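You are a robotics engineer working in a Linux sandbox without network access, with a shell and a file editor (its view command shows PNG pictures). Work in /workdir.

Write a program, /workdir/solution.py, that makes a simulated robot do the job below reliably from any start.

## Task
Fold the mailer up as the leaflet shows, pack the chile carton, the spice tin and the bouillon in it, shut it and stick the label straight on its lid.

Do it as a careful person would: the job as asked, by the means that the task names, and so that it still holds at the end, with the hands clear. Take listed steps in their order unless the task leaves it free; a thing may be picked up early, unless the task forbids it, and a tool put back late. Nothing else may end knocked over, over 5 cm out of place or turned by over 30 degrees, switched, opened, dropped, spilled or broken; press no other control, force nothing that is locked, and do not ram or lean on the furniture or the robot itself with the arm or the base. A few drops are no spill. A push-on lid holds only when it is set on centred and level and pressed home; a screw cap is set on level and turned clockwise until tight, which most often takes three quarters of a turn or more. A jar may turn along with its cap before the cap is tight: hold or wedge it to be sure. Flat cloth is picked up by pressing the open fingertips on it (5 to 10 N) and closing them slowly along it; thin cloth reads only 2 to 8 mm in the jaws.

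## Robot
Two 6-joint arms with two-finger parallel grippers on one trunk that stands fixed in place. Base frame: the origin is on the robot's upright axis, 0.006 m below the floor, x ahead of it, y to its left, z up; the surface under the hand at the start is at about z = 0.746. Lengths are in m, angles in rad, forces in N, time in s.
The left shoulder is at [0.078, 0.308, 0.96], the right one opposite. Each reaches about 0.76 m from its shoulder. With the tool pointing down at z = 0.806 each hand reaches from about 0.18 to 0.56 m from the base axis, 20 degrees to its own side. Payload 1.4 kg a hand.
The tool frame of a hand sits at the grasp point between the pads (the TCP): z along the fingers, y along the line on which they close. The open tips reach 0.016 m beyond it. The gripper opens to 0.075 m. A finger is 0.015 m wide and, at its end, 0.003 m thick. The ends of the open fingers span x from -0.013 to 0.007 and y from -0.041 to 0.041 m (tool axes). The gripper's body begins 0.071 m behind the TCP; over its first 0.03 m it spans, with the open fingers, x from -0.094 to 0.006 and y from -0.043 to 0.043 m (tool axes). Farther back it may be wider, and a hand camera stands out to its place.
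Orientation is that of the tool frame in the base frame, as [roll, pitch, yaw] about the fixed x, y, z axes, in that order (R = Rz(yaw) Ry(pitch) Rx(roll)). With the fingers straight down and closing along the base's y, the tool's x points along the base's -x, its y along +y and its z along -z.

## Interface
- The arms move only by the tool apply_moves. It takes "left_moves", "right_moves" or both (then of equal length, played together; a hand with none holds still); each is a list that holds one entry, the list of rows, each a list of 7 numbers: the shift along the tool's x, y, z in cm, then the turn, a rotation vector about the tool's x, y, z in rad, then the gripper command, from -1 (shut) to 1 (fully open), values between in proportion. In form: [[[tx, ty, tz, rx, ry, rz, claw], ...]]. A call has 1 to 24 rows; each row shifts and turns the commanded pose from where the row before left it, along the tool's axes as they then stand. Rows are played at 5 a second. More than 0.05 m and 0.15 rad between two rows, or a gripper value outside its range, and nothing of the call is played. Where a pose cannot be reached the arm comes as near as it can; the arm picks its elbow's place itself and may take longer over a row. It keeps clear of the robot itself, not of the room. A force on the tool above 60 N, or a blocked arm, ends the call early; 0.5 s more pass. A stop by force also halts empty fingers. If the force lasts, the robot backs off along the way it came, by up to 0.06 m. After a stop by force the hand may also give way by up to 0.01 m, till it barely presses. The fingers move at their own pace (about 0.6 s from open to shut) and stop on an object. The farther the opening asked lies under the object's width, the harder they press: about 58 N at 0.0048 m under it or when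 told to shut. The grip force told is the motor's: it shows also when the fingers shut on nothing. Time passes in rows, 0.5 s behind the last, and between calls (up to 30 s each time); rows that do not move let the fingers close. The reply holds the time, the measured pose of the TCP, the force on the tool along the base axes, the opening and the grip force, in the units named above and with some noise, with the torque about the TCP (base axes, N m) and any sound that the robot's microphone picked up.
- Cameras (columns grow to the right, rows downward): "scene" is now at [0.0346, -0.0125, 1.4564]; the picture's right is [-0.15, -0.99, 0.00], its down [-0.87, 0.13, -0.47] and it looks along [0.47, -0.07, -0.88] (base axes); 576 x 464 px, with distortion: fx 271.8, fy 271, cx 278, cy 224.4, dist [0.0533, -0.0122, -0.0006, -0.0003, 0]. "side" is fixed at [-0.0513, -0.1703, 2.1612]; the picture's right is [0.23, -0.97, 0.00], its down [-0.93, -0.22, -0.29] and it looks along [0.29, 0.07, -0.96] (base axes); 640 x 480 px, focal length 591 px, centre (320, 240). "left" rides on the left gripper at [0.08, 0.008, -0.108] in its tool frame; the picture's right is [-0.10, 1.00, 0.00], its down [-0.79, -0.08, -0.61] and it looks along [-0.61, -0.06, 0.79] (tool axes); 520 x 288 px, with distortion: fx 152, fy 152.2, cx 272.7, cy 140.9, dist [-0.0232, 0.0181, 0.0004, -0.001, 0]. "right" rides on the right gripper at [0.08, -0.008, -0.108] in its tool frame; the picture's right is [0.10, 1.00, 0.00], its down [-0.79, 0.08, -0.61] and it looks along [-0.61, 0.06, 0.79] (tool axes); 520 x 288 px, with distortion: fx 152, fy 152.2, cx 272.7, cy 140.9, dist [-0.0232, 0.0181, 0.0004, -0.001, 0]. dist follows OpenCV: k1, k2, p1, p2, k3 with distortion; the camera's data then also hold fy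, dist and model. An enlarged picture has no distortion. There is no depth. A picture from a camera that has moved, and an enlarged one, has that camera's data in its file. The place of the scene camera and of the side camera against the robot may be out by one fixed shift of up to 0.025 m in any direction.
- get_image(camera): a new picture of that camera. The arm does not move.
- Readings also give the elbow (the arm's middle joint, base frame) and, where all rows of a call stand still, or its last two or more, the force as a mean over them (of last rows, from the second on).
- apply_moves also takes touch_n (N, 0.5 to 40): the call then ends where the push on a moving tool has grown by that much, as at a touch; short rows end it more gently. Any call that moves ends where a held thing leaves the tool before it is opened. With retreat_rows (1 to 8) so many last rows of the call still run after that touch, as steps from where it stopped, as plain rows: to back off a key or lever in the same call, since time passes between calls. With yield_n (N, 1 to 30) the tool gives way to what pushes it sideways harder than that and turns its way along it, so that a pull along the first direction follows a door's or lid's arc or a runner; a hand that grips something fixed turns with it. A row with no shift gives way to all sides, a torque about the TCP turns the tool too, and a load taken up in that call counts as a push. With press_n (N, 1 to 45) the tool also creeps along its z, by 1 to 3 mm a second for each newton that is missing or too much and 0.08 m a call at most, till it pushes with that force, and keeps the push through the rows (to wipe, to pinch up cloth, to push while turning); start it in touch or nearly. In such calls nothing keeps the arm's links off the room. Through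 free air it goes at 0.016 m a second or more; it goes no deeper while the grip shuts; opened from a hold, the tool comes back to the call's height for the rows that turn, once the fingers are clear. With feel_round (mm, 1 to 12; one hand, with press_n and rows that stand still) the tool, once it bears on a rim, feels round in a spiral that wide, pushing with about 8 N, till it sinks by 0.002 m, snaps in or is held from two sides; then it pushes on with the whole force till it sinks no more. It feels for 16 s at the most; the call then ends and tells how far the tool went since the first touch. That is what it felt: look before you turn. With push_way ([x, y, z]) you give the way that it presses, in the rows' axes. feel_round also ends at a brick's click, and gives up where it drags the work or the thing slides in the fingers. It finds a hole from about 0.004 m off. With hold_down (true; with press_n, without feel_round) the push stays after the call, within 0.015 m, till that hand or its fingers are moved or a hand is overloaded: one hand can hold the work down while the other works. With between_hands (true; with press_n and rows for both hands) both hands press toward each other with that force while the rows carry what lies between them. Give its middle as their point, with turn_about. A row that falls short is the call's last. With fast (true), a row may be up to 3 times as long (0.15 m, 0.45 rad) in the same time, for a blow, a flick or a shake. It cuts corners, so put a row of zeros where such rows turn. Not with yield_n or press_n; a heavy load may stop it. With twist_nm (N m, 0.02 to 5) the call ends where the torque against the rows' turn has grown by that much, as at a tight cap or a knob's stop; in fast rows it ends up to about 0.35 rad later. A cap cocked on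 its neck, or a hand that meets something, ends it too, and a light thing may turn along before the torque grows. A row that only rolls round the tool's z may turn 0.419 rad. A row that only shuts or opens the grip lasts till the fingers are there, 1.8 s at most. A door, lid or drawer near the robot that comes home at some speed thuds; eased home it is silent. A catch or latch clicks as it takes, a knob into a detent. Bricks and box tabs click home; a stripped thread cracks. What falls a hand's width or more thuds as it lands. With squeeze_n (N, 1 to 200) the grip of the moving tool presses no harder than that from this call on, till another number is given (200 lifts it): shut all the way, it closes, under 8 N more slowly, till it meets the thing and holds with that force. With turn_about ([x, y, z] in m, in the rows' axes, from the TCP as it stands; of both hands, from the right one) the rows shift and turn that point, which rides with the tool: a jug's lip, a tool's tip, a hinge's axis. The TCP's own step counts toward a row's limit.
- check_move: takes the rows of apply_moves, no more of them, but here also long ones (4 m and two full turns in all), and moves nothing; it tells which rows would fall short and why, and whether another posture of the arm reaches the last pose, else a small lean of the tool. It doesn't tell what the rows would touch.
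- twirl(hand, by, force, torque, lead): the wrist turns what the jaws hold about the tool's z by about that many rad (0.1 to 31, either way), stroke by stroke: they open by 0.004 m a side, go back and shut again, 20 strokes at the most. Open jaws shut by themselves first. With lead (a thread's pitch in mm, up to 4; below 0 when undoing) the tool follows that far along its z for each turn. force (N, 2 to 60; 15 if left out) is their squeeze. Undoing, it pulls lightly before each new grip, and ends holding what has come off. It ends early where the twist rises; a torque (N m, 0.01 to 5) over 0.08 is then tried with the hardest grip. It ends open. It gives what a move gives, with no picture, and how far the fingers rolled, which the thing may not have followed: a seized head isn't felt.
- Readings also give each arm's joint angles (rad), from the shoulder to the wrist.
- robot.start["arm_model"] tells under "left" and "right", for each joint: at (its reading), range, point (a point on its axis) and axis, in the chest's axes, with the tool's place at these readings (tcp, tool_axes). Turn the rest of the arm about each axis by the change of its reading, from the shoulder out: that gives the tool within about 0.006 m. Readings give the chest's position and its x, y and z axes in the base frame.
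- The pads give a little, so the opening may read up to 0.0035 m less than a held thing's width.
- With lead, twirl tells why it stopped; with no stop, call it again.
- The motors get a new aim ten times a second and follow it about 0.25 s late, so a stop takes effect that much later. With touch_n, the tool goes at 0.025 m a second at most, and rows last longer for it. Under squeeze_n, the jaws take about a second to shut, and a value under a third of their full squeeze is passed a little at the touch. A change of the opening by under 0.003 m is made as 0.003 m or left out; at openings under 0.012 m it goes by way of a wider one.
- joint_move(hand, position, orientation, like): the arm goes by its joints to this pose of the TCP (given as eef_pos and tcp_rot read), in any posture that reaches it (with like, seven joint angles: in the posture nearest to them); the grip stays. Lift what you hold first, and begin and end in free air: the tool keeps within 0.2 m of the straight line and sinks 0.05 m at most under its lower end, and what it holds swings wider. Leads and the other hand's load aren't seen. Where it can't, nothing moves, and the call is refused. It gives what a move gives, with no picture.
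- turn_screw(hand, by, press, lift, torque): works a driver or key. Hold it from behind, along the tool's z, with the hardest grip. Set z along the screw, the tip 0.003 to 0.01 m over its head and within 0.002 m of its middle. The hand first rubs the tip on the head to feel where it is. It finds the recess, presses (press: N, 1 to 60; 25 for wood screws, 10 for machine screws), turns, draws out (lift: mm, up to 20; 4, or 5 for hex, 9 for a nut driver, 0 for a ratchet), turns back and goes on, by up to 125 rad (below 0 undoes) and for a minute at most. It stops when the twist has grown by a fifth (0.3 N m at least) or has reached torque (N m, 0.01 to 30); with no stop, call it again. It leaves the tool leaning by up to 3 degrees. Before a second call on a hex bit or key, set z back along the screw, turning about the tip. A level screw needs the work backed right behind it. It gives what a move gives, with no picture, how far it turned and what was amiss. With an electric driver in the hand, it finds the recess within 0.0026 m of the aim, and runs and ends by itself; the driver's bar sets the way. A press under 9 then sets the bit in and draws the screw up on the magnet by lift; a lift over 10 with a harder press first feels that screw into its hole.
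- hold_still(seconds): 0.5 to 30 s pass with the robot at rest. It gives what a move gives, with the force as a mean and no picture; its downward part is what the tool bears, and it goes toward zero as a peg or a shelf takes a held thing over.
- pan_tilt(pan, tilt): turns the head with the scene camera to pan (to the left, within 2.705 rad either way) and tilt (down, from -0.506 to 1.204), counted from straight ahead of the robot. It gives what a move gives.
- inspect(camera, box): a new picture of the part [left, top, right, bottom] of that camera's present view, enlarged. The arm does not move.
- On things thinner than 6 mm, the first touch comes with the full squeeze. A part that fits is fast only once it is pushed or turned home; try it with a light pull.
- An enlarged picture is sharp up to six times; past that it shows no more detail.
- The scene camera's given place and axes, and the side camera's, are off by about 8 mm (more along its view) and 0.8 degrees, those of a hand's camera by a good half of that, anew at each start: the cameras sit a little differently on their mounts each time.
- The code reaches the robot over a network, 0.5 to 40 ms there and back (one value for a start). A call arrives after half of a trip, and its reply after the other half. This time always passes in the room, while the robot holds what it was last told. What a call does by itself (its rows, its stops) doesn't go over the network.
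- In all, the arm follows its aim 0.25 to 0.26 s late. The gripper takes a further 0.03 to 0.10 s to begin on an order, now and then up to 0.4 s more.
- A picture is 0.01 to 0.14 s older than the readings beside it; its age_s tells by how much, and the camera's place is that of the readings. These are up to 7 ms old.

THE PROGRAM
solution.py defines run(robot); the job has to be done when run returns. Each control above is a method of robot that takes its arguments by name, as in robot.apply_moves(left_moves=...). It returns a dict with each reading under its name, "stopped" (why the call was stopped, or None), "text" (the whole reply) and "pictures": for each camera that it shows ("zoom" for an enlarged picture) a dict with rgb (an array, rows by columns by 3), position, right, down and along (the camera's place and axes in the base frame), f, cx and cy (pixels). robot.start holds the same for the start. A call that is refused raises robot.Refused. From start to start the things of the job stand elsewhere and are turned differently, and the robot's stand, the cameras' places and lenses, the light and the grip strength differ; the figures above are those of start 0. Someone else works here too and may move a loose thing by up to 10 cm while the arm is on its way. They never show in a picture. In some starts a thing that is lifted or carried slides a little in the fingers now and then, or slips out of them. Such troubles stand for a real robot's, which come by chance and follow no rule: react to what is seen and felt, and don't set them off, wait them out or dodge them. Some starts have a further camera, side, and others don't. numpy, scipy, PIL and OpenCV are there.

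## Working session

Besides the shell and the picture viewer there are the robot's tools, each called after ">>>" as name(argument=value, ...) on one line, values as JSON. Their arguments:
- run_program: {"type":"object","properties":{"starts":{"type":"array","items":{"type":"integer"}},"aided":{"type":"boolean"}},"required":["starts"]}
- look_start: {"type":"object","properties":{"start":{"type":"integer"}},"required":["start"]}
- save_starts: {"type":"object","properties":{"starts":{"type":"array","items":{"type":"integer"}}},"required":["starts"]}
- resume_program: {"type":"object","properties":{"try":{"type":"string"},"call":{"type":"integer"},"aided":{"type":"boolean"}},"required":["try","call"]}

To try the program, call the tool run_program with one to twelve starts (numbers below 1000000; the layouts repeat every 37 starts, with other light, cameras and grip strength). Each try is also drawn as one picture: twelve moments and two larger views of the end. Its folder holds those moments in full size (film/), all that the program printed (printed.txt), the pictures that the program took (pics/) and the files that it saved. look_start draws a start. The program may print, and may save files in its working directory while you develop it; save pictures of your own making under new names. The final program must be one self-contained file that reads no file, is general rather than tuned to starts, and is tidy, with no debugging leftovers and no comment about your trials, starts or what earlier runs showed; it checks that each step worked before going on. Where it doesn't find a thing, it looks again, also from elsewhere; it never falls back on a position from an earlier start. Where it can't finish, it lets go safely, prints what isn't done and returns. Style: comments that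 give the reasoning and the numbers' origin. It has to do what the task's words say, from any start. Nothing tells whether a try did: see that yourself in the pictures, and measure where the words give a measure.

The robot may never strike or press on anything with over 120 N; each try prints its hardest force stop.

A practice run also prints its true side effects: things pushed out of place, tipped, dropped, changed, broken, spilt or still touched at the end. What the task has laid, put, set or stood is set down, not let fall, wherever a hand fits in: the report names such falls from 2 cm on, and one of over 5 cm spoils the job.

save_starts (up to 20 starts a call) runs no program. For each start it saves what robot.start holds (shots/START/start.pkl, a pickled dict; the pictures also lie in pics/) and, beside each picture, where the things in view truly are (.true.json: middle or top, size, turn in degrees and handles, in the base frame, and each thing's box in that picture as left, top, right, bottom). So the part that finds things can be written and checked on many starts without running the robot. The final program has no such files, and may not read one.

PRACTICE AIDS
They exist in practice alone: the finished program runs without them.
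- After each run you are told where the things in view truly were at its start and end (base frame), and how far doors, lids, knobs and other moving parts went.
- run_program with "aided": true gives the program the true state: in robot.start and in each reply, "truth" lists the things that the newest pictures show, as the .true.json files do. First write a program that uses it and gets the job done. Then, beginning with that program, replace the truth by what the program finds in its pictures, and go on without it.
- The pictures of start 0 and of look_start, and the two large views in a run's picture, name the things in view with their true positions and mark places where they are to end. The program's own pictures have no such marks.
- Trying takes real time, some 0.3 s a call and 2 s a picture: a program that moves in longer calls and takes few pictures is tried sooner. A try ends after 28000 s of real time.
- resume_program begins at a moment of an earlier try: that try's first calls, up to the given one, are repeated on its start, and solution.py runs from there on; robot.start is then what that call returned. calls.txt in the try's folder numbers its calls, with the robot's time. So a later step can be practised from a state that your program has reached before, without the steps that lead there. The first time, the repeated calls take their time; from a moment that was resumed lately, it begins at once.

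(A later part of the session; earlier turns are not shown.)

```bash
cd /workdir && cat src/50_fold.py
```

```text
# ------------------------------------------------------- folding up the tray

# A crease springs back to about 0.58 of the angle at which it was held for some seconds. So each is folded to
# about 150 degrees to rest at 90. The steps below give mm and degrees in the mailer's frame, and forces in N.

class Fold(Manoeuvre):
    """A manoeuvre that is to leave some creases at these angles; the first of them at no less than `least`."""

    def __init__(self, arm, make, touch, leaves, least, play=Job.move, **free):
        super().__init__(arm, make, touch, **free)
        self.leaves, self.least, self.play, self.crease = leaves, least, play, next(iter(leaves))
        self.tries = 0
        self.secure = lambda: True      # what else has to hold


def swaying(**leans):
    """Settings for a hand's lean at the start of a manoeuvre and at its end."""
    return leans | {"last_" + name: value for name, value in leans.items()}


def swayed(arm, leans, share):
    share = np.clip(share, 0, 1)
    return leaning(arm, *((1 - share) * leans[name] + share * leans["last_" + name] for name in ("out", "back", "spin")))


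def pressing(x, y, force):
    """A way to hold the mailer: pressed on the table, where that is clear of the other hand's steps."""
    def hold(job, arm, beside):
        def make(x, y, out, back, spin):
            above, near, on = (job.mailer.hand((x, y, z), leaning(arm, out, back, spin)) for z in (30, 10, 3))
            return [Step(above, opening=0), Step(near, rows=2), Step(on, rows=3), Step(on, counter - force * EZ)]

        # The table's friction alone takes only about 9 N, so the hold also pulls against half of the other hand's push.
        pushes = np.array([NO_PUSH] + [step.push for step in beside if step.push is not None])
        counter = (pushes.max(0) + pushes.min(0)) * (-0.5, -0.5, 0)
        *steps, last = job.steps_for(Manoeuvre(arm, make, x=x, y=y, out=(30, 0, 42), back=(15, -15, 35), spin=(0, -90, 130)), beside)
        job.reach(arm, steps[0])
        job.move(arm, steps[1:], rest=0)
        if arm.pose[2, 3] > arm.goal[2, 3] + 0.012:
            raise Trouble("something is in the holding hand's way")
        # The robot calls a press that needs too great a lead "blocked" and lets off: then press less.
        for less in (0, 5, 10):
            if not job.hands.move({arm: Step(last.pose, last.push + less * EZ, rows=4)}):
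                break

    return hold


def fold_in_turn(job, hold, *folds):
    """Make some folds with one hand while the other holds the mailer."""
    mailer, arm = job.mailer, folds[0].arm

    def left_to_do():
        return [fold for fold in folds if mailer.angles[fold.crease] < fold.least or not fold.secure()]

    def attempt():
        making_room(job)
        todo, before, steps = left_to_do(), dict(mailer.angles), []
        for fold in todo:
            steps += job.steps_for(fold)
            mailer.angles |= fold.leaves
        mailer.angles = before
        job.steadying = job.other(arm)
        hold(job, job.steadying, steps)
        job.look_if_still()
        for fold in todo:
            first, *steps = job.steps_for(fold)
            job.reach(arm, first)
            fold.tries += 1
            fold.play(job, arm, steps)
            mailer.angles |= fold.leaves
            job.park(arm)
            if fold is not todo[-1]:
                job.look(fold.leaves)
            if fold in left_to_do():
                break

    insist(job, "fold the " + " and the ".join(dict.fromkeys(fold.crease for fold in folds)), lambda: not left_to_do(), attempt,
           [name for fold in folds for name in fold.leaves], tries=5 + len(folds))


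def prise(job, arm, edge, lift, tries):
    """The tip is blunt and cannot wedge under flat card. So it lifts the edge by friction, by `lift` mm, and eases off:
    the crease's own friction then keeps the edge a good mm off the table, which is enough for the tip.
    Tells how far the table and the edge were felt to be from where they were expected."""
    def go(*steps, rest=0):
        job.move(arm, moved(steps, felt), rest=rest)
        return (arm.pose - arm.goal)[:3, 3]

    felt, inward, rise = np.zeros(3), job.mailer.way(edge.inward), -1
    felt += (go(edge.step(-3 - tries, 8), edge.step(-2 - tries, -2, (0, -1)), rest=2) - 2 * MM) * EZ
    go(edge.step(0, rise, (3.5, 0)), rest=2)
    top = arm.pose[2, 3] + lift * MM
    while rise < lift + 8 and (short := (top - arm.pose[2, 3]) / MM) > 0.5:      # the joints stick, so go by the readings
        rise += max(short, 1.2)
        lag = go(edge.step(0, rise, (3.5, 0), rows=2))
    felt += np.clip(lag @ inward - 2 * MM, -4 * MM, 2 * MM) * inward
    go(edge.step(0, rise, rows=8), edge.step(-4.5, rise, rows=4), edge.step(-3.5, -2, (0, -1)), edge.step(0, -2, (5, -1)))
    return felt


def push_along(job, arm, steps):
    """Work against a spring of uncertain force. Where the hand falls short it pushes harder from then on,
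    by the 0.2 N a mm with which the arms give way."""
    more = 0
    for step in steps:
        for _ in range(3):
            job.move(arm, [Step(step.pose, step.push + more * unit(step.push), rows=step.rows)])
            short = (step.pose - arm.pose)[:3, 3] @ unit(step.push) / MM
            if short < 2.5:
                break
            more += 0.2 * min(short, 6)
        if short < -13:      # nothing takes up the push
            raise Trouble("the finger has slipped off")


def front_wall_lift(job, arm):
    def edge_at(x):
        return Edge(job.mailer, (arm.sign * x, -129.4), EY, arm.sign * EX, fork=38, ramp=9)

    def make(x, ramp, lean):
        def behind(angle, force, radius=None):
            # As the wall rises the tip also draws toward the crease, and so works its way under.
            run, rise = polar(radius or np.interp(angle, (0, 10, 60), (62, 61, 50)), angle)
            return edge_at(x).step(63 - run, rise, polar(force, np.interp(angle, (0, 25, 60, 150), (-5, 32, 25, -60))),
                                   np.interp(angle, (60, 100), (ramp, 10)), np.interp(angle, (25, 100), (0, lean)),
                                   folds={"front wall": angle})

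        now = job.mailer.angles["front wall"]
        first = edge_at(x).step(-6, 30) if now < 5 else moved([behind(max(now - 20, 0), 0, 75)], 0.02 * EZ)[0]
        # A crease that has been folded before resists fully only from where that ended.
        pushes = [behind(angle, np.interp(angle, (now, now / 0.58), (0, 5.8)) if now > 5 else 5.8)
                  for angle in (0, 10, 25, 40, 55, 70, 90, 110, 128) if angle > now - 25]
        # Past 145 degrees the ears would buckle.
        return [first, *pushes, *behind(144, 5.8).held(15), behind(115, 3), behind(90, 0), behind(70, 0), behind(66, 0, 85)]

    def play(job, arm, steps):
        if job.mailer.angles["front wall"] < 5:
            steps = moved(steps, prise(job, arm, edge_at(fold.settings["x"]), (3.4, 2.7, 2)[fold.tries % 3], fold.tries))
            push_along(job, arm, steps[:3])
            del steps[:3]
        job.move(arm, steps)

    fold = Fold(arm, make, {"front wall": 40}, {"front wall": 83, "left front ear": -5, "right front ear": -5}, 72, play,
                x=(26, 24, 40), ramp=(22, 12, 24), lean=(25, 0, 35))
    return fold


def by_front_wall(job, arm, beside, upright=87, force=15):
    """A way to hold the mailer once its front wall is up. This also sets that wall almost upright:
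    if it leant inward at all, the side walls would catch on it."""
    def make(x, lean):
        above, on = (on_front_wall(job.mailer, arm, x, lean, radius) for radius in (85, 36))
        return [Step(above, opening=0.03), Step(on), Step(on_front_wall(job.mailer, arm, x, lean, 36, upright), -force * EZ, 0.003)]

    above, on, down = job.steps_for(Manoeuvre(arm, make, {"front wall": 50, "lid": 0}, x=(25, 0, 65), lean=(20, 0, 38)), beside)
    job.reach(arm, above)
    job.move(arm, [on], rest=0)
    job.grip(arm, 35)
    job.move(arm, [Step(shifted(down.pose, (arm.pose - on.pose)[:3, 3]), down.push, rows=3)])
    job.mailer.angles["front wall"] = max(job.mailer.angles["front wall"], 88)


def tipped(pose, degrees):
    """A pose of the blank with its left side raised about its right edge; below 0, the other way round."""
    edge = np.sign(degrees) * 0.2 * EX
    return pose @ frame(pos=edge) @ frame(turn(EY, degrees * DEG)) @ frame(pos=-edge)


def blank_tipping(job, place):
    """Lift the blank's left side by its front wall, draw it to a place and set it down."""
    mailer = job.mailer

    def make(x, lean):
        def at(pose, **more):
            return on_front_wall(Mailer(pose, mailer.angles), job.right, x, lean, **more)

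        return [Step(at(mailer.pose, radius=85), opening=0.04), Step(at(mailer.pose), rows=3),
                Step(at(tipped(mailer.pose, 13)), opening=0, rows=5), Step(at(tipped(place, 13))),
                Step(at(place, angle=80), rows=6), Step(at(place, angle=80), opening=0.04, rows=3), Step(at(place, radius=85, angle=80))]

    return Manoeuvre(job.right, make, {"front wall": 40}, x=(30, 25, 60), lean=(15, 0, 35))


def on_lower_finger(mailer, y, ahead, back=14, load=0, out=0, slope=0):
    """The open left hand with the lid on its lower finger, at some angle of the back wall. That finger's inner face is level:
    the loose blank would slide off a finger's back."""
    folds = {"back wall": back, "lid": 10 * load}
    lid = mailer.folded(folds)["lid"]
    at = carry(lid, np.array([-70 - ahead / 4, y, -2]) * MM) / MM - (*polar(out, ahead), 0)
    rot = pointing((*polar(1, ahead), -slope), (0, -1, (14 - back) / 200 + slope * (0.3 + np.sin(ahead * DEG))))
    return Step(mailer.hand(at, rot, (6, 37, 0)), mailer.way(2.5 * load * lid[:3, 2]), 0.074, 2, folds if load else None)


def start_back_wall(job):
    """The back wall has no free edge, so it is raised by the lid. To let a left finger in under that, past the weak
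    crease of the wing, the right hand tips the blank up; then it changes over to holding the floor."""
    def lifting(y, ahead):
        return [on_lower_finger(mailer, y, ahead, *at) for at in ((14,), (25, 0.7), (38, 1), (52, 1), (64, 1), (64, 1), (48, 0.5), (24,), (20, 0, 100))]

    def entering(ahead, slope):
        """The hand goes in sloping, which keeps its camera over the raised side of the blank."""
        return [on_lower_finger(Mailer(flat, mailer.angles), lift.settings["y"], ahead, back, 0, out, slope) for back, out in ((17, 100), (8, 12))]

    mailer, left, right = job.mailer, job.left, job.right
    making_room(job)
    tipping = job.steps_for(blank_tipping(job, job.work_place))
    job.reach(right, tipping[0])
    job.look_if_still()
    job.move(right, tipping[1:2])
    job.grip(right, 30)
    job.steadying, lag = right, right.pose - right.goal
    job.move(right, tipping[2:4])
    mailer.pose = flat = shifted(job.work_place, (right.pose - right.goal - lag)[:3, 3] * (1, 1, 0))
    lift = Manoeuvre(left, lifting, {"left lid wing": 90, "lid": 90}, y=(220, 200, 225), ahead=(10, 0, 40))
    level, *later = job.steps_for(lift)
    try:
        mailer.pose = tipped(flat, 13)
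        near, under = job.steps_for(Manoeuvre(left, entering, lift.touch, ahead=(lift.settings["ahead"], 0, 40), slope=(0.55, 0.1, 0.55)))
        job.reach(left, near)
    finally:
        mailer.pose = flat
    job.move(left, [under], rest=0)
    job.move_both({right: tipping[4:], left: [level] * 3})
    right.holding, mailer.angles["back wall"] = False, 14
    pressing((0, -40, 50), (10, -15, 30), 22)(job, right, later)
    job.look()
    job.move(left, lift.steps())
    mailer.angles["back wall"] = 27


def under_lid(mailer, back, ahead, down, load=1.0, out=0):
    """The left fingers under the lid, with the back wall at some angle. They are level, so as to spare the wing's weak crease."""
    folds = {"back wall": back, "lid": load * np.interp(back, (0, 31, 70, 125), (0, 10, 10, 4)), "left lid wing": 25 * load * (back < 60)}
    lid = mailer.folded(folds)["lid"]
    x, depth = np.interp(back, (12, 25, 50), (-108, -80, -70)), np.interp(back, (12, 50), (10, 5))
    y = np.interp(back, (70, 125), (205, 135))      # at last by its crease, or it would bend down on the front wall
    at = carry(lid, np.array([x, y, -depth]) * MM) / MM
    push = mailer.way(350 / (y - 66.5) * load * min(1, back / 31) * lid[:3, 2])
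    rot = pointing((*polar(1, ahead), -np.interp(back, (12, 25, 40, 80, 125), (0.3, 0.05, 0, 0.1, down))), -EY)
    return Step(mailer.hand(at - (*polar(out, ahead), 0), rot), push, 0, folds=folds)


def back_wall_push(job):
    def make(ahead, last_ahead, down):
        def at(back, **more):
            return under_lid(job.mailer, back, np.interp(back, (50, 110), (ahead, last_ahead)), down, **more)

        now = job.mailer.angles["back wall"]
        steps = moved([at(now - 7, load=0, out=out) for out in (100, 0)], 0)
        steps += [at(back, load=min((back - now) / 35, 1)) for back in (55, 70, 85, 100, 115, 130) if back > now]
        return steps + at(148).held(15) + [at(120, load=0.7), at(105, load=0.4), at(90, load=0.2), at(73, load=0), at(73, load=0, out=100)]

    return Fold(job.left, make, {"left lid wing": 120, "lid": 40}, {"back wall": 83, "lid": 0, "left back ear": -5, "right back ear": -5},
                76, ahead=(10, 0, 35), last_ahead=(-10, -25, 15), down=(0.5, 0.2, 0.9))


def ear_push(job, arm, end):
    """Push an ear round with the shut fingers; `end` is -1 at the front wall and 1 at the back wall.
    The push is low and far out: higher up it would tip the wall, till the ear's corner locked on the card below."""
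    mailer, name = job.mailer, f"{arm.side} {'front' if end < 0 else 'back'} ear"

    def make(**leans):
        def behind(angle, force=0.0, up=0):
            ear = mailer.folded({name: angle})[name]
            at = carry(ear, np.array([arm.sign * 151, end * 88, -6]) * MM) / MM
            return Step(mailer.hand(at + up * EZ, swayed(arm, leans, angle / 155)), mailer.way(force * ear[:3, 2]), 0,
                        folds={name: max(angle, now)})

        now = mailer.angles[name]
        *pushes, last = (behind(angle, 1.4) for angle in np.linspace(now, 157, 7))
        return [behind(now - 25, up=55), behind(now - 25), *pushes, *last.held(4), behind(118), behind(76), behind(76, up=55)]

    return Fold(arm, make, {f"{arm.side} front ear": 60, f"{arm.side} back ear": 60, name: 3}, {name: 90}, 72,
                **swaying(out=(20, 0, 55), back=(10, -25, 35), spin=(0, -90, 130)))


def back_wall_nudge(job, arm):
    """Folding the ears has drawn the back wall outward, which lifts them too high for the side walls to close over
    them. A folded crease stays where it is put within some degrees, so a nudge at the top sets it upright again."""
    mailer = job.mailer

    def make(x, out, back, spin):
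        def behind(angle, load=0, up=0):
            folds = {"back wall": max(angle, now), "lid": 14 * load, "tuck flap": 4 * load}
            at = carry(mailer.folded(folds | {"back wall": angle})["tuck flap"], np.array([arm.sign * x, 298, -6]) * MM) / MM
            return Step(mailer.hand(at + up * EZ, leaning(arm, out, back, spin)), mailer.way(-0.55 * load * EY), 0, 2, folds)

        now = mailer.angles["back wall"]
        clear = min(now, 85) - 5
        return [behind(clear, up=35), behind(clear), *behind(93 + 3 * fold.tries, 1).held(1), behind(clear), behind(clear, up=35)]

    def play(job, arm, steps):
        job.move(arm, steps)
        fold.least -= 3     # what a nudge cannot give has to do

    fold = Fold(arm, make, {"tuck flap": 35}, {"back wall": 87}, 86, play, x=(72, 40, 74), out=(40, 0, 70), back=(10, -15, 40), spin=(0, -90, 130))
    return fold


def side_folds(arm, outer, rolled):
    return {arm.side + " outer wall": outer, arm.side + " wall top": rolled / 2, arm.side + " inner wall": rolled / 2}


def on_inner_wall(outer, rolled, along):
    """Where (mm out and up) a point on the inner wall's back is, so far from its crease, and the wall's heading."""
    heading = outer + rolled
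    return (103.3, 0) + np.sum([polar(63, outer), polar(6.9, outer + rolled / 2), polar(along, heading),
                                polar(2.5, heading - 90)], axis=0), heading


def side_lift(job, arm):
    """Raise a side's outer wall, with the inner wall as its handle. The hand that holds the front wall
    tips the blank a little, to let the fingers in under the edge."""
    def make(y, ramp, lean):
        def under(outer, load=1.0, up=0):
            # Once the creases of the wall's top have yielded, the tip has to bear nearer to them.
            rolled = max(0.7 * load * min(outer, 36), bent)
            (x, z), heading = on_inner_wall(outer, rolled, 33 - min(bent, 18))
            return edge.step(233 - x, z + up, polar(2.5 * load * min(outer / 31, 1), 90 - heading), np.clip(105 - heading, 10, ramp),
                             np.interp(outer, (0, 60), (0, lean)), 1, side_folds(arm, outer, rolled))

        edge = Edge(job.mailer, (arm.sign * 234.7, y), -arm.sign * EX, -EY, 0, ramp)
        bent = 2 * job.mailer.angles[arm.side + " inner wall"]
        return [edge.step(-16, 45), edge.step(-14, 21), edge.step(24, 21), *map(under, (22, 40, 58, 75)),
                *under(90).held(3), under(72, 0.6), under(52, 0.2), under(40, 0.2, 60)]

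    def play(job, arm, steps):
        holder, pose = job.other(arm), job.mailer.pose
        down, up = Step(holder.goal, holder.push, rows=4), tipped(pose, -7 * arm.sign) @ inverse(pose) @ holder.goal
        job.move_both({holder: [Step(down.pose, NO_PUSH, rows=3), Step(up, rows=4), Step(up)], arm: steps[:1] * 3})
        job.move(arm, steps[1:2])
        # The edge comes down on the sloping fingers, which push the blank aside: the holder leans against that.
        job.move_both({holder: [Step(down.pose, down.push + 1.5 * arm.sign * pose[:3, 0], rows=6)], arm: steps[2:3]})
        job.move(arm, steps[3:])
        job.move(holder, [down])

    return Fold(arm, make, {arm.side + " inner wall": 60}, side_folds(arm, 54, 8), 30, play, y=(-3, -25, 10), ramp=(45, 28, 45), lean=(18, 0, 35))


def side_roll(job, arm):
    """Roll an inner wall over the ears with the inner finger; the outer one comes down behind the outer wall."""
    mailer = job.mailer

    def make(y, back):
        def finger(x, z, out, opening, which):
            rot = leaning(arm, out, back)
            return mailer.hand((arm.sign * x, y, z), rot, (0, np.sign(rot[0, 1]) * arm.sign * which * opening / 2, 0))

        def over(outer, rolled, load=1.0, off=0):
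            (x, z), heading = on_inner_wall(outer, rolled, np.interp(rolled, (110, 156), (46, 56)))
            x, z = np.add((x, z), polar(off, heading - 90))
            opening = min(np.interp(heading, (100, 150), (30, 72)), np.interp(heading, (180, 215), (122 if fresh else 107, 107)) - x * (heading > 140))
            # At last the outer finger takes the sideways part of the push.
            sideways, upward = polar(load * np.interp(rolled, (0, 40, 180), (0, 2.5, 3.5)), heading + 90)
            return Step(finger(x, z, np.interp(heading, (100, 180, 240), (30, 15, 3)), opening, -1),
                        mailer.way((arm.sign * min(sideways, 0), 0, upward)), opening * MM, 2, side_folds(arm, outer, rolled))

        def behind(outer):
            x, z = np.add((103.3, 0), polar(54, outer - 3))
            return Step(finger(x, z, 42, 56, 1), NO_PUSH, 0.056, 2, side_folds(arm, outer, rolled))

        outer, top, inner = (mailer.angles[name] for name in side_folds(arm, 0, 0))
        rolled = top + inner
        fresh = rolled < 45
        if fresh:
            steps = [over(outer, rolled, 0, 20), over(outer, rolled, 0, 3), over((outer + 90) / 2, rolled + 15, 0.7)]
        else:       # it has sprung open again, and would now run into the ears if the outer wall were not set up first
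            steps = [behind(angle) for angle in np.linspace(outer - 12, 92, 4)]
        steps += [over(90, angle) for angle in np.linspace(max(rolled, 30), 156, 8)]
        return steps + [Step(finger(100, z, 0, 0, 0), -force * EZ, 0.03, 3, side_folds(arm, 90, 180)) for z, force in ((12, 0), (12, 34 if fold.tries else 26), (90, 0))]

    # Unless the tabs are in their slots, the outer wall springs back to about 50 degrees.
    touch = dict.fromkeys([*side_folds(arm, 0, 0), arm.side + " front ear", arm.side + " back ear"], 80)
    fold, clicks = Fold(arm, make, touch, side_folds(arm, 90, 180), 80, y=(-5, -30, 10), back=(15, 0, 30)), job.hands.clicks + 2
    fold.play = lambda job, arm, steps: roll_and_lock(job, arm, steps, clicks)
    fold.secure = lambda: job.hands.clicks >= clicks or fold.tries >= 3
    return fold


def roll_and_lock(job, arm, steps, clicks):
    """`clicks` is how many will have been heard once both tabs are home."""
    def squeeze(step, force):
        if job.hands.move({arm: step}, rest=5, squeeze_n=force):     # the robot may take the layers' snapping together for a loss
            job.hands.move({arm: step}, rest=5)

    *rolling, low, pressed, high = steps
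    arm.holding = True
    job.move(arm, rolling[:-4], rest=0)
    job.move(arm, rolling[-4:], rest=0, touch_n=35)
    if arm.pose[2, 3] > arm.goal[2, 3] + 0.03:
        raise Trouble("the inner wall has caught on an ear")
    # The tabs jam on the floor 20 mm short of their slots. Pulling up and rocking the hand lifts them along.
    for out in (6, -4, 9, -6, 12, -6, 12):
        squeeze(Step(frame(turn(job.mailer.way(EY), arm.sign * out * DEG) @ low.pose[:3, :3], low.pose[:3, 3]), 11 * EZ, 0, 3), 200)
        if arm.width < 0.0112:      # three layers of card
            # The inner wall gets the most of a downward push just as the loosening grip begins to slip.
            for force in (200, 30, 22, 16, 12, 9):
                if job.hands.clicks < clicks:
                    squeeze(Step(pressed.pose, pressed.push, rows=3), force)
            break
    job.move(arm, [Step(low.pose, NO_PUSH, rows=5), *(Step(step.pose, opening=arm.width + 0.02, rows=3) for step in (low, high))])
    arm.holding = False


def front_wall(job):
    making_room(job)
    arm = job.left if job.mailer.pose[1, 3] > 0.02 else job.right
    # The hold is in line with the push, or that would turn the blank.
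    fold_in_turn(job, pressing((arm.sign * 20, *sorted((0, arm.sign * 30))), (10, -10, 28), 28), front_wall_lift(job, arm))


def back_wall(job):
    insist(job, "lift the back wall", lambda: job.mailer.angles["back wall"] > 22, lambda: start_back_wall(job), ["back wall", "left lid wing"])
    fold_in_turn(job, pressing((138, 125, 160), (0, -30, 30), 30), back_wall_push(job))


def ears(job):
    for arm in (job.right, job.left):
        fold_in_turn(job, pressing((0, -60, 60), (0, -35, 35), 20), *(ear_push(job, arm, end) for end in (-1, 1)))


def sides(job):
    for arm in (job.right, job.left):
        fold_in_turn(job, by_front_wall, side_lift(job, arm), back_wall_nudge(job, arm), side_roll(job, arm))
        locked = side_folds(arm, 90, 180) | {f"{arm.side} {end} ear": 90 for end in ("front", "back")}
        job.mailer.angles |= locked
        job.covered |= set(locked)
    job.mailer.angles |= {"front wall": 90, "back wall": 90}
    job.covered |= {"front wall", "back wall"}
```

```bash
cd /workdir && cat src/49_packs.py
```

```text
# -------------------------------------------------------- handling the packs

def pack_grip(pack, back, skew=0):
    """The hand's pose in a pack's frame: it leans back along the pack, with the fingertips 6 mm over the table."""
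    return frame(turn(EZ, skew * DEG) @ turn(EY, back * DEG) @ pointing(-EZ, EX), (0, 0, 6 * MM - pack.half[2]))


def is_on_edge(pack):
    return bool(pack.half[2] > pack.half[1])


def pack_pick(job, name, back, skew):
    """The easiest way to pick up a pack, with the fingers up to `skew` degrees askew: its strain and the manoeuvre."""
    pack = job.room.things[name]

    def pick(arm, end):
        def make(back, skew, opening):
            at = pack.pose @ pack_grip(pack, back, end + skew)
            return [Step(shifted(at, 0.045 * EZ), opening=opening), Step(at, rows=4), Step(shifted(at, 0.025 * EZ), rows=3)]

        return Manoeuvre(arm, make, {name: 40}, back=back, skew=(0, -skew, skew), opening=(0.075, 2 * pack.half[1] + 0.016, 0.075))

    return (np.inf, None) if is_on_edge(pack) else job.easiest(pick(arm, end) for arm in (job.left, job.right) for end in (0, 180))


@contextmanager
def picked_up(job, name, pick):
    """Take a pack, and give the hand's pose against it. After trouble on the way it is put back, if it is still held."""
    arm, pack = pick.arm, job.room.things[name]
    above, at, lifted = pick.steps()
    job.travel(arm, above.pose, above.opening, rest=2)
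    if job.has_moved(name, arm):
        raise Trouble(f"the {name} has moved")
    # Going down reverses some joints, which shifts the hand: so it settles only just over the pack.
    job.move(arm, [Step(shifted(at.pose, 0.02 * EZ), rows=2)])
    job.hands.settle(arm, within=2 * MM)
    job.move(arm, [at])
    job.grip(arm, 15)
    if abs(arm.width - 2 * pack.half[1]) > 0.008:
        raise Trouble(f"the fingers have missed the {name}")
    del job.room.things[name]
    try:
        job.move(arm, [lifted])
        arm.load = carry(inverse(at.pose) @ pack.pose, np.sign(BALL) * (pack.half + 6 * MM))
        yield pack_grip(pack, pick.settings["back"], pick.settings["skew"])
    except Trouble:
        job.hands.move({arm: Step(arm.goal, rows=5)})
        if arm.claw == -1 and arm.width > 0.035 and arm.pose[2, 3] > at.pose[2, 3] + 0.01:
            job.travel(arm, above.pose)
            job.move(arm, [at])
        raise
    finally:
        arm.load = NO_LOAD


def bare_table(job, arm):
    """A test for points: do all lie on bare table? That is as pale as it is round the mailer; the floor is darker."""
    def test(points):
        return np.any([view.sample(view.project(points)[None], light) > 0.8 for view, light in seen], axis=0).all()

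    seen = []
    for view in (job.eyes.view(), job.eyes.view(arm)):
        light = soft(view.rgb.min(-1)) * view.open
        around = view.sample(view.project(carry(job.mailer.pose, EDGE_POINTS + 0.03 * EDGE_NORMALS))[None], light)
        seen.append((view, light / max(np.percentile(around, 80), 0.75)))
    return test


def is_handy(job, arm, name, pose):
    return sum(job.strains(arm, [Step(shifted(pose, 0.045 * EZ), opening=0.075), Step(pose)], {name: 200}).values()) < 4


def free_spots(job, name, arm, keep_out):
    """Poses on the table for a pack, the nearest first; those from which an arm could not pack it come last."""
    pack, is_bare = job.room.things[name], bare_table(job, arm)
    others = np.vstack([keep_out, *(carry(thing.pose, np.sign(BALL) * (thing.half + 0.02))
                                    for other, thing in job.room.things.items() if other != name)]) * (1, 1, 0)
    places = [(*(arm.chain.points[0, :2] + polar(reach, heading)), yaw) for heading in range(-60, 61, 5) for reach in np.arange(0.26, 0.57, 0.02)
              for yaw in (*np.radians(heading + np.array([180, 150, 210])), place_of(pack.pose)[2])]
    for handy, place in product((True, False), sorted(places, key=lambda place: np.linalg.norm(place[:2] - pack.pose[:2, 3]))):
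        spot = Block(on_table(*place, job.room.table + pack.half[2]), 2 * pack.half)
        if (spot.distance(others + spot.pose[2, 3] * EZ).min() > 0.022 and is_bare(carry(spot.pose, CUBE[::2] * pack.half))
                and is_handy(job, arm, name, spot.pose @ pack_grip(pack, 29)) == handy):
            yield spot.pose


def shove(job, name):
    """Push a pack that no hand can take toward the middle of a hand's reach, with the shut fingers. One that is on edge topples."""
    pack = job.room.things[name]

    def push(arm):
        radial = (pack.pose[:3, 3] - arm.chain.points[0]) * (1, 1, 0)
        wanted = 0.38 * unit(unit(radial) + 0.5 * EX) - radial
        # Pushed square on the middle of a side, it goes straight.
        way, half = max(((sign * pack.pose[:3, i], pack.half[i]) for i in range(is_on_edge(pack), 2) for sign in (1, -1)), key=lambda side: side[0] @ wanted)

        def make(gap, out, back, spin):
            rot, behind = turn(EZ, -np.pi / 2) @ leaning(arm, out, back, spin), pack.pose[:3, 3] - half * way + (pack.half[2] - 0.008) * EZ
            return [Step(frame(rot, behind + along * way + up * EZ), None, 0, rows) for along, up, rows in (
                (-gap, 0.04, 1), (-gap, 0, 4), (0.06, 0, 12), (0.04, 0.04, 3))]

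        return Manoeuvre(arm, make, {name: 200}, gap=(0.03, 0.01, 0.03), out=(0, -60, 60), back=(0, -50, 62), spin=(0, -120, 120))

    job.perform(job.easiest(push(arm) for arm in (job.left, job.right))[1])


def set_aside(job, name, keep_out):
    """Move a pack to where it is clear of some points and handy for packing; or at least toward that."""
    pack = job.room.things[name]
    strain, pick = pack_pick(job, name, (15, -30, 45), 10)
    if strain > 12:
        return shove(job, name)
    arm, grip = pick.arm, pack_grip(pack, pick.settings["back"], pick.settings["skew"])
    blank = carry(job.mailer.pose, footprint(job.mailer))       # with an awkward grip, only a halfway place may be in reach
    ways = (spot @ frame(turn(EZ, end)) @ grip for points in (keep_out, blank) for spot in free_spots(job, name, arm, points) for end in (0, np.pi))
    down = next((pose for pose in ways if is_handy(job, arm, name, pose)), None)
    if down is None:
        return shove(job, name)
    with picked_up(job, name, pick):
        job.travel(arm, shifted(down, 0.025 * EZ))
        job.move(arm, [Step(shifted(down, -MM * EZ), rows=5)])
    job.room.things[name] = Block(down @ inverse(grip), 2 * pack.half)
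    job.withdraw(arm)


# Where each pack is to lie (mm along the mailer's x): side by side, a fingertip apart, and 10 mm clear of where
# the lid's wings come down.
PACK_PLACES = {"chile carton": -53, "spice tin": 2, "bouillon": 56}


def pack_lowering(job, arm, name, size, grip):
    def make(lean):
        def at(x, z):
            """The fingers are thick at the height of the rim: beside a wall they lean away from it."""
            tilt = -np.sign(x) * lean * DEG
            middle = (x * MM, 3 * MM, z * MM + (CARD + size[2] + size[1] * abs(tilt)) / 2)
            return job.mailer.pose @ frame(turn(EY, tilt) @ turn(EZ, -np.pi / 2), middle) @ grip

        x = PACK_PLACES[name]
        aside = 9 * (abs(x) < 20)
        return [Step(at(0.5 * x + aside, 80)), Step(at(0.9 * x + aside, 30)), Step(at(x + aside, 3), rows=3),
                Step(at(x, -1), rows=3), Step(at(x, -1), opening=size[1] + 0.005, rows=3),
                Step(at(0.9 * x, 24), rows=3), Step(at(0.5 * x, 90))]

    return Manoeuvre(arm, make, dict.fromkeys(PACKS, 60), lean=(0, 0, 16))


def put_in(job, name):
    # The hand leans back, or the fingers' slanting edge would meet the open lid.
    strain, pick = pack_pick(job, name, (29, 26, 46), 6)
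    if strain > 12:
        return set_aside(job, name, around(job.mailer.corners(), 0.04))
    arm, size = pick.arm, 2 * job.room.things[name].half
    with picked_up(job, name, pick) as grip:
        job.travel(arm, job.steps_for(pack_lowering(job, arm, name, size, grip))[0].pose, rest=2)
        job.look()
        # It may have slid between the fingers on the way.
        match, held = fit_pack(job.eyes.view(arm), name, Block(arm.pose @ inverse(grip), size), free=(0, 4))
        if match > 0.7:
            grip = shifted(grip, -(grip @ inverse(arm.pose) @ held)[0, 3] * EX)
        steps = job.steps_for(pack_lowering(job, arm, name, size, grip))
        job.move(arm, steps[:2])
        job.hands.settle(arm, within=1.5 * MM)
        job.move(arm, steps[2:4])
    job.move(arm, steps[4:5])
    arm.holding, job.room.things[name] = False, Block(steps[3].pose @ inverse(grip), size)
    job.room.things[name].pose[:3, :3] = turn(EZ, place_of(job.mailer.pose)[2] - np.pi / 2)
    job.move(arm, steps[5:], rest=0)


def is_packed(job, name):
    """Whether a pack lies on the floor, clear of the lid's wings and of its tuck flap."""
    job.find(name)
    x, y, _ = carry(inverse(job.mailer.pose), job.room.things[name].corners()).T / MM
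    return np.abs(x).max() < 88 and -62 < y.min() and y.max() < 68 and abs(x.mean() - PACK_PLACES[name]) < 15


def packing(job):
    making_room(job)
    for name in PACKS:
        insist(job, f"pack the {name}", lambda: is_packed(job, name), lambda: put_in(job, name), tries=7)
    job.hiding = [carry(inverse(job.mailer.pose), job.room.things.pop(name).corners(3 * MM)) for name in PACKS]
```

```bash
cd /workdir && cat src/47_job.py
```

```text
# ---------------------------------------------- keeping track of the things

ROUGH_TABLE = 0.742     # from the robot's description, to about 0.01 m; the calibration measures it


class Job(Mover):
    """Moves the arms, and keeps up what is known of the mailer and of the things around it."""

    def __init__(self, robot):
        super().__init__(Hands(robot), Room(Mailer(frame(pos=ROUGH_TABLE * EZ)), ROUGH_TABLE))
        self.eyes = Eyes(self.hands, self.room)
        self.covered = set()        # creases that no longer show
        self.hiding = []            # the corners, in its frame, of things that lie in or on the mailer
        self.seen_angles = dict(self.mailer.angles)
        self.work_place = None      # the pose in which the blank is to be folded

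    def lookouts(self):
        """Cameras to look with (None is the head's): as they stand, and then with each hand somewhere else."""
        yield from (None, self.left, self.right)
        for shift in ((0.02, 0.2, 0), (0.14, -0.04, 0), (-0.02, -0.1, 0.03)):
            for arm in (self.left, self.right):
                self.travel(arm, shifted(self.rest_pose(arm), np.multiply(shift, (1, arm.sign, 1))))
                yield from (None, arm)

    def recheck(self, name, camera=None, thing=None):
        """Look closely where a thing is thought to be, and tell whether it is there; None if that place is hidden."""
        new, thing = thing is not None, thing or self.room.things[name]
        least = 0.87 if name not in PACKS else 0.75 if new else 0.62
        view = self.eyes.view(camera, thing.corners(0.03), [name])
        if name in PACKS:
            shown, (match, pose) = share_shown(view, thing), fit_pack(view, name, thing)
        else:
            shown, (match, pose) = share_shown(view, thing.label()), fit_feeder(view, thing, new)
        found = bool(match > least) if shown > 0.6 else None
        if found:
            self.room.things[name] = type(thing)(pose, 2 * thing.half)
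        return found

    def has_moved(self, name, camera=None):
        before = self.room.things[name].corners()
        return self.recheck(name, camera) is False or np.abs(self.room.things[name].corners() - before).max() > 0.01

    def update(self, name):
        """Find a thing anew unless the first camera that shows its place shows it there."""
        sightings = (self.recheck(name, camera) for camera in (None, self.right, self.left))
        if name not in self.room.things or not next((found for found in sightings if found is not None), True):
            self.find(name)
            self.park(self.left, self.right)

    def find(self, name):
        """Find a pack or the feeder, wherever it is."""
        if name in self.room.things and self.recheck(name):
            return
        for order in ((0, 1, 2), (0, 2, 1)):        # a pack that has slipped from the fingers may stand on edge
            for camera in self.lookouts():
                view, table = self.eyes.view(camera, wanted=[name]), self.room.table
                score, thing = seek_pack(view, table, name, np.take(PACKS[name], order)) if name in PACKS else seek_feeder(view, table)
                if score > 0.25 and self.recheck(name, camera, thing) and (camera is None or self.recheck(name) is not False):
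                    return
        raise Trouble(f"the {name} is not to be seen")

    def find_leaflet(self):
        """It only has to be kept clear of: if it does not show, it is not where the hands work."""
        sightings = []
        for camera in (None, self.right):
            view = self.eyes.view(camera, wanted=["leaflet"])
            view.open *= 1 - cv2.dilate(view.paint(self.mailer.looks(view.pose[:3, 3])), np.ones((9, 9)))
            sightings.append(seek_leaflet(view, self.room.table))
        score, leaflet = max(sightings, key=lambda sighting: sighting[0])
        if score > 0.33:
            self.room.things["leaflet"] = leaflet

    def look(self, expected={}):
        """Measure the mailer's place and creases. `expected` are the angles of those that were just worked.
        From above alone, heights are uncertain: so parked hands also look, from the sides."""
        mailer = self.mailer
        mailer.angles |= expected
        standing = {flap.name for flap in raised_flaps(mailer)} | set(expected)
        creases = [name for name in PANELS if name in standing - self.covered and "wall top" not in name]
        unsure = [name for name in creases if name in expected or expected and "wing" in name]      # a touch will turn a wing
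        cameras = [None] + [arm for arm in (self.left, self.right) if creases and self.parked(arm)]
        before = {name: self.seen_angles[name] for name in creases}
        for count, guess in enumerate(Mailer(mailer.pose, mailer.angles | angles) for angles in ({}, {}, before)):
            if count:
                guess.pose = seek_mailer(self.eyes.view(), guess, (place_of(guess.pose), (0.15, 0.15, 60 * DEG)))[1]
            space = around(np.vstack([guess.corners(), Mailer(guess.pose, guess.angles | before).corners()]), 0.03)
            views = [self.eyes.view(camera, space) for camera in cameras]
            for view in views:
                view.open *= 1 if view is views[0] else 0.6     # the hands' places are known less well
                for corners in self.hiding:
                    view.open *= 1 - view.paint([(carry(guess.pose, corners), 1)])
            match, seen = fit_mailer(views, guess, creases, unsure)
            if match > 0.85:
                mailer.pose, mailer.angles, self.seen_angles = seen.pose, seen.angles, dict(seen.angles)
                return
        raise Trouble("the mailer does not look as it should")

    def look_if_still(self):
        """Look again once a hand has arrived: someone may have moved the mailer meanwhile."""
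        before = self.mailer.pose
        self.look()
        if np.linalg.norm(place_of(inverse(before) @ self.mailer.pose) * (1, 1, 0.1)) > 0.012:
            raise Trouble("the mailer has moved")


def insist(job, what, done, act, creases=(), tries=3):
    """Do a step, and again as long as the pictures do not show it done. `creases` are those that it may move."""
    for _ in range(tries):
        if done():
            return
        try:
            act()
        except Trouble as trouble:
            print(f"While trying to {what}: {trouble}.")
        job.withdraw(job.left, job.right)
        job.look({name: job.mailer.angles[name] for name in creases})
    if not done():
        raise Trouble(f"could not {what}")


def survey(job):
    """Find everything roughly, with the hands out of the view."""
    job.hands.move({arm: Step(job.rest_pose(arm), opening=0) for arm in (job.left, job.right)}, pace=0.04, by_joints=True)
    job.hands.robot.pan_tilt(pan=0, tilt=1.05)
    job.wait(1)
    for camera in job.lookouts():
        score, job.mailer.pose = seek_mailer(job.eyes.view(camera), job.mailer, ANYWHERE)
        if score > 0.65:
            break
    else:
        raise Trouble("the flat mailer is not to be seen")
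    job.find_leaflet()
    job.find("label feeder")
    job.park(job.left, job.right)


def viewing_poses(job, arm, count):
    """Poses of a hand, as varied as those it will work in, from which its camera sees much of the blank's outline."""
    random, poses = np.random.default_rng(1), []
    outline, view = carry(job.mailer.pose, EDGE_POINTS), job.eyes.view(arm)
    for _ in range(4000):
        along = np.multiply(random.uniform((-0.5, -0.4, -1), (0.8, 1, -1)), (1, arm.sign, 1))
        at = random.uniform((0.27, -0.24, 0.065), (0.54, 0.03, 0.13)) * (1, arm.sign, 1) + job.mailer.pose[:3, 3] * (0, 0.6, 1)
        pose = frame(pointing(along, turn(EZ, arm.sign * random.uniform(-1.2, 2.4)) @ -EX), at)
        shown = view.shows(view.project(outline, pose @ arm.mount), 10) & (np.linalg.norm(outline - at, axis=1) < 0.32)
        if shown.sum() > 130 and sum(job.strains(arm, [Step(pose)]).values()) == 0:
            poses.append(pose)
        if len(poses) == count:
            break
    return poses


def photograph_blank(job, arm):
    """Shots of the blank for fit_errors, and where the fingers' end shows in them."""
    poses, shots, views, correction = viewing_poses(job, arm, 18), [], [], NO_MOVE
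    while poses:
        job.travel(arm, poses.pop(np.argmin([np.abs(arm.roughly(pose)[0] - arm.aim).max() for pose in poses])), rest=2)
        view = job.eyes.view(arm)
        view.pose = view.told @ correction
        views.append(view)
        spread = locate_camera(view, job.mailer)
        if spread is not None:
            correction = inverse(view.told) @ view.pose
            shots.append((arm, arm.q, arm.way, inverse(job.mailer.pose) @ view.pose, spread))
    job.park(arm)
    if len(shots) < 10:
        raise Trouble(f"the {arm.side} camera does not show the flat mailer clearly")
    corner = np.array([5.5, 0, -0.5]) * MM      # the fingers' foremost point as the camera sees them
    return shots, (corner, view.ray(finger_apex(views, view.project(corner, arm.mount))))


def calibrate(job):
    """The fingertips are up to 20 mm from where they are read, and the card's edge is 3 mm high. So the flat blank serves
    as a pattern to measure the errors of both arms and of the head's camera."""
    mailer, arms = job.mailer, (job.left, job.right)
    job.look()
    before = mailer.corners()
    taken = {arm: photograph_blank(job, arm) for arm in arms}
    job.look()
    if np.abs(mailer.corners() - before).max() > 2 * MM:
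        raise Trouble("the mailer was moved while it served as a pattern")
    measured = fit_errors([shot for arm in arms for shot in taken[arm][0]], mailer.pose, {arm: taken[arm][1] for arm in arms})
    mailer.pose, job.eyes.fix = measured, measured @ inverse(mailer.pose) @ job.eyes.fix
    for arm in arms:
        arm.goal = arm.true_pose(arm.aim, arm.way)
    view = job.eyes.view(points=around(mailer.corners(), 0.02))
    if locate_camera(view, mailer) is None:
        raise Trouble("the head's camera does not show the flat mailer clearly")
    job.eyes.fix = view.pose @ inverse(job.eyes.whole["scene"].told)
    table = mailer.pose[2, 3] - CARD / 2
    for thing in job.room.things.values():
        thing.pose = shifted(thing.pose, (table - job.room.table) * EZ)
    job.room.table, job.room.slack = table, 0


def getting_ready(job):
    survey(job)
    insist(job, "measure the arms' errors", lambda: job.room.slack == 0, lambda: calibrate(job))
    job.find_leaflet()
    for name in ("label feeder", *PACKS):
        job.find(name)
    job.park(job.left, job.right)
```

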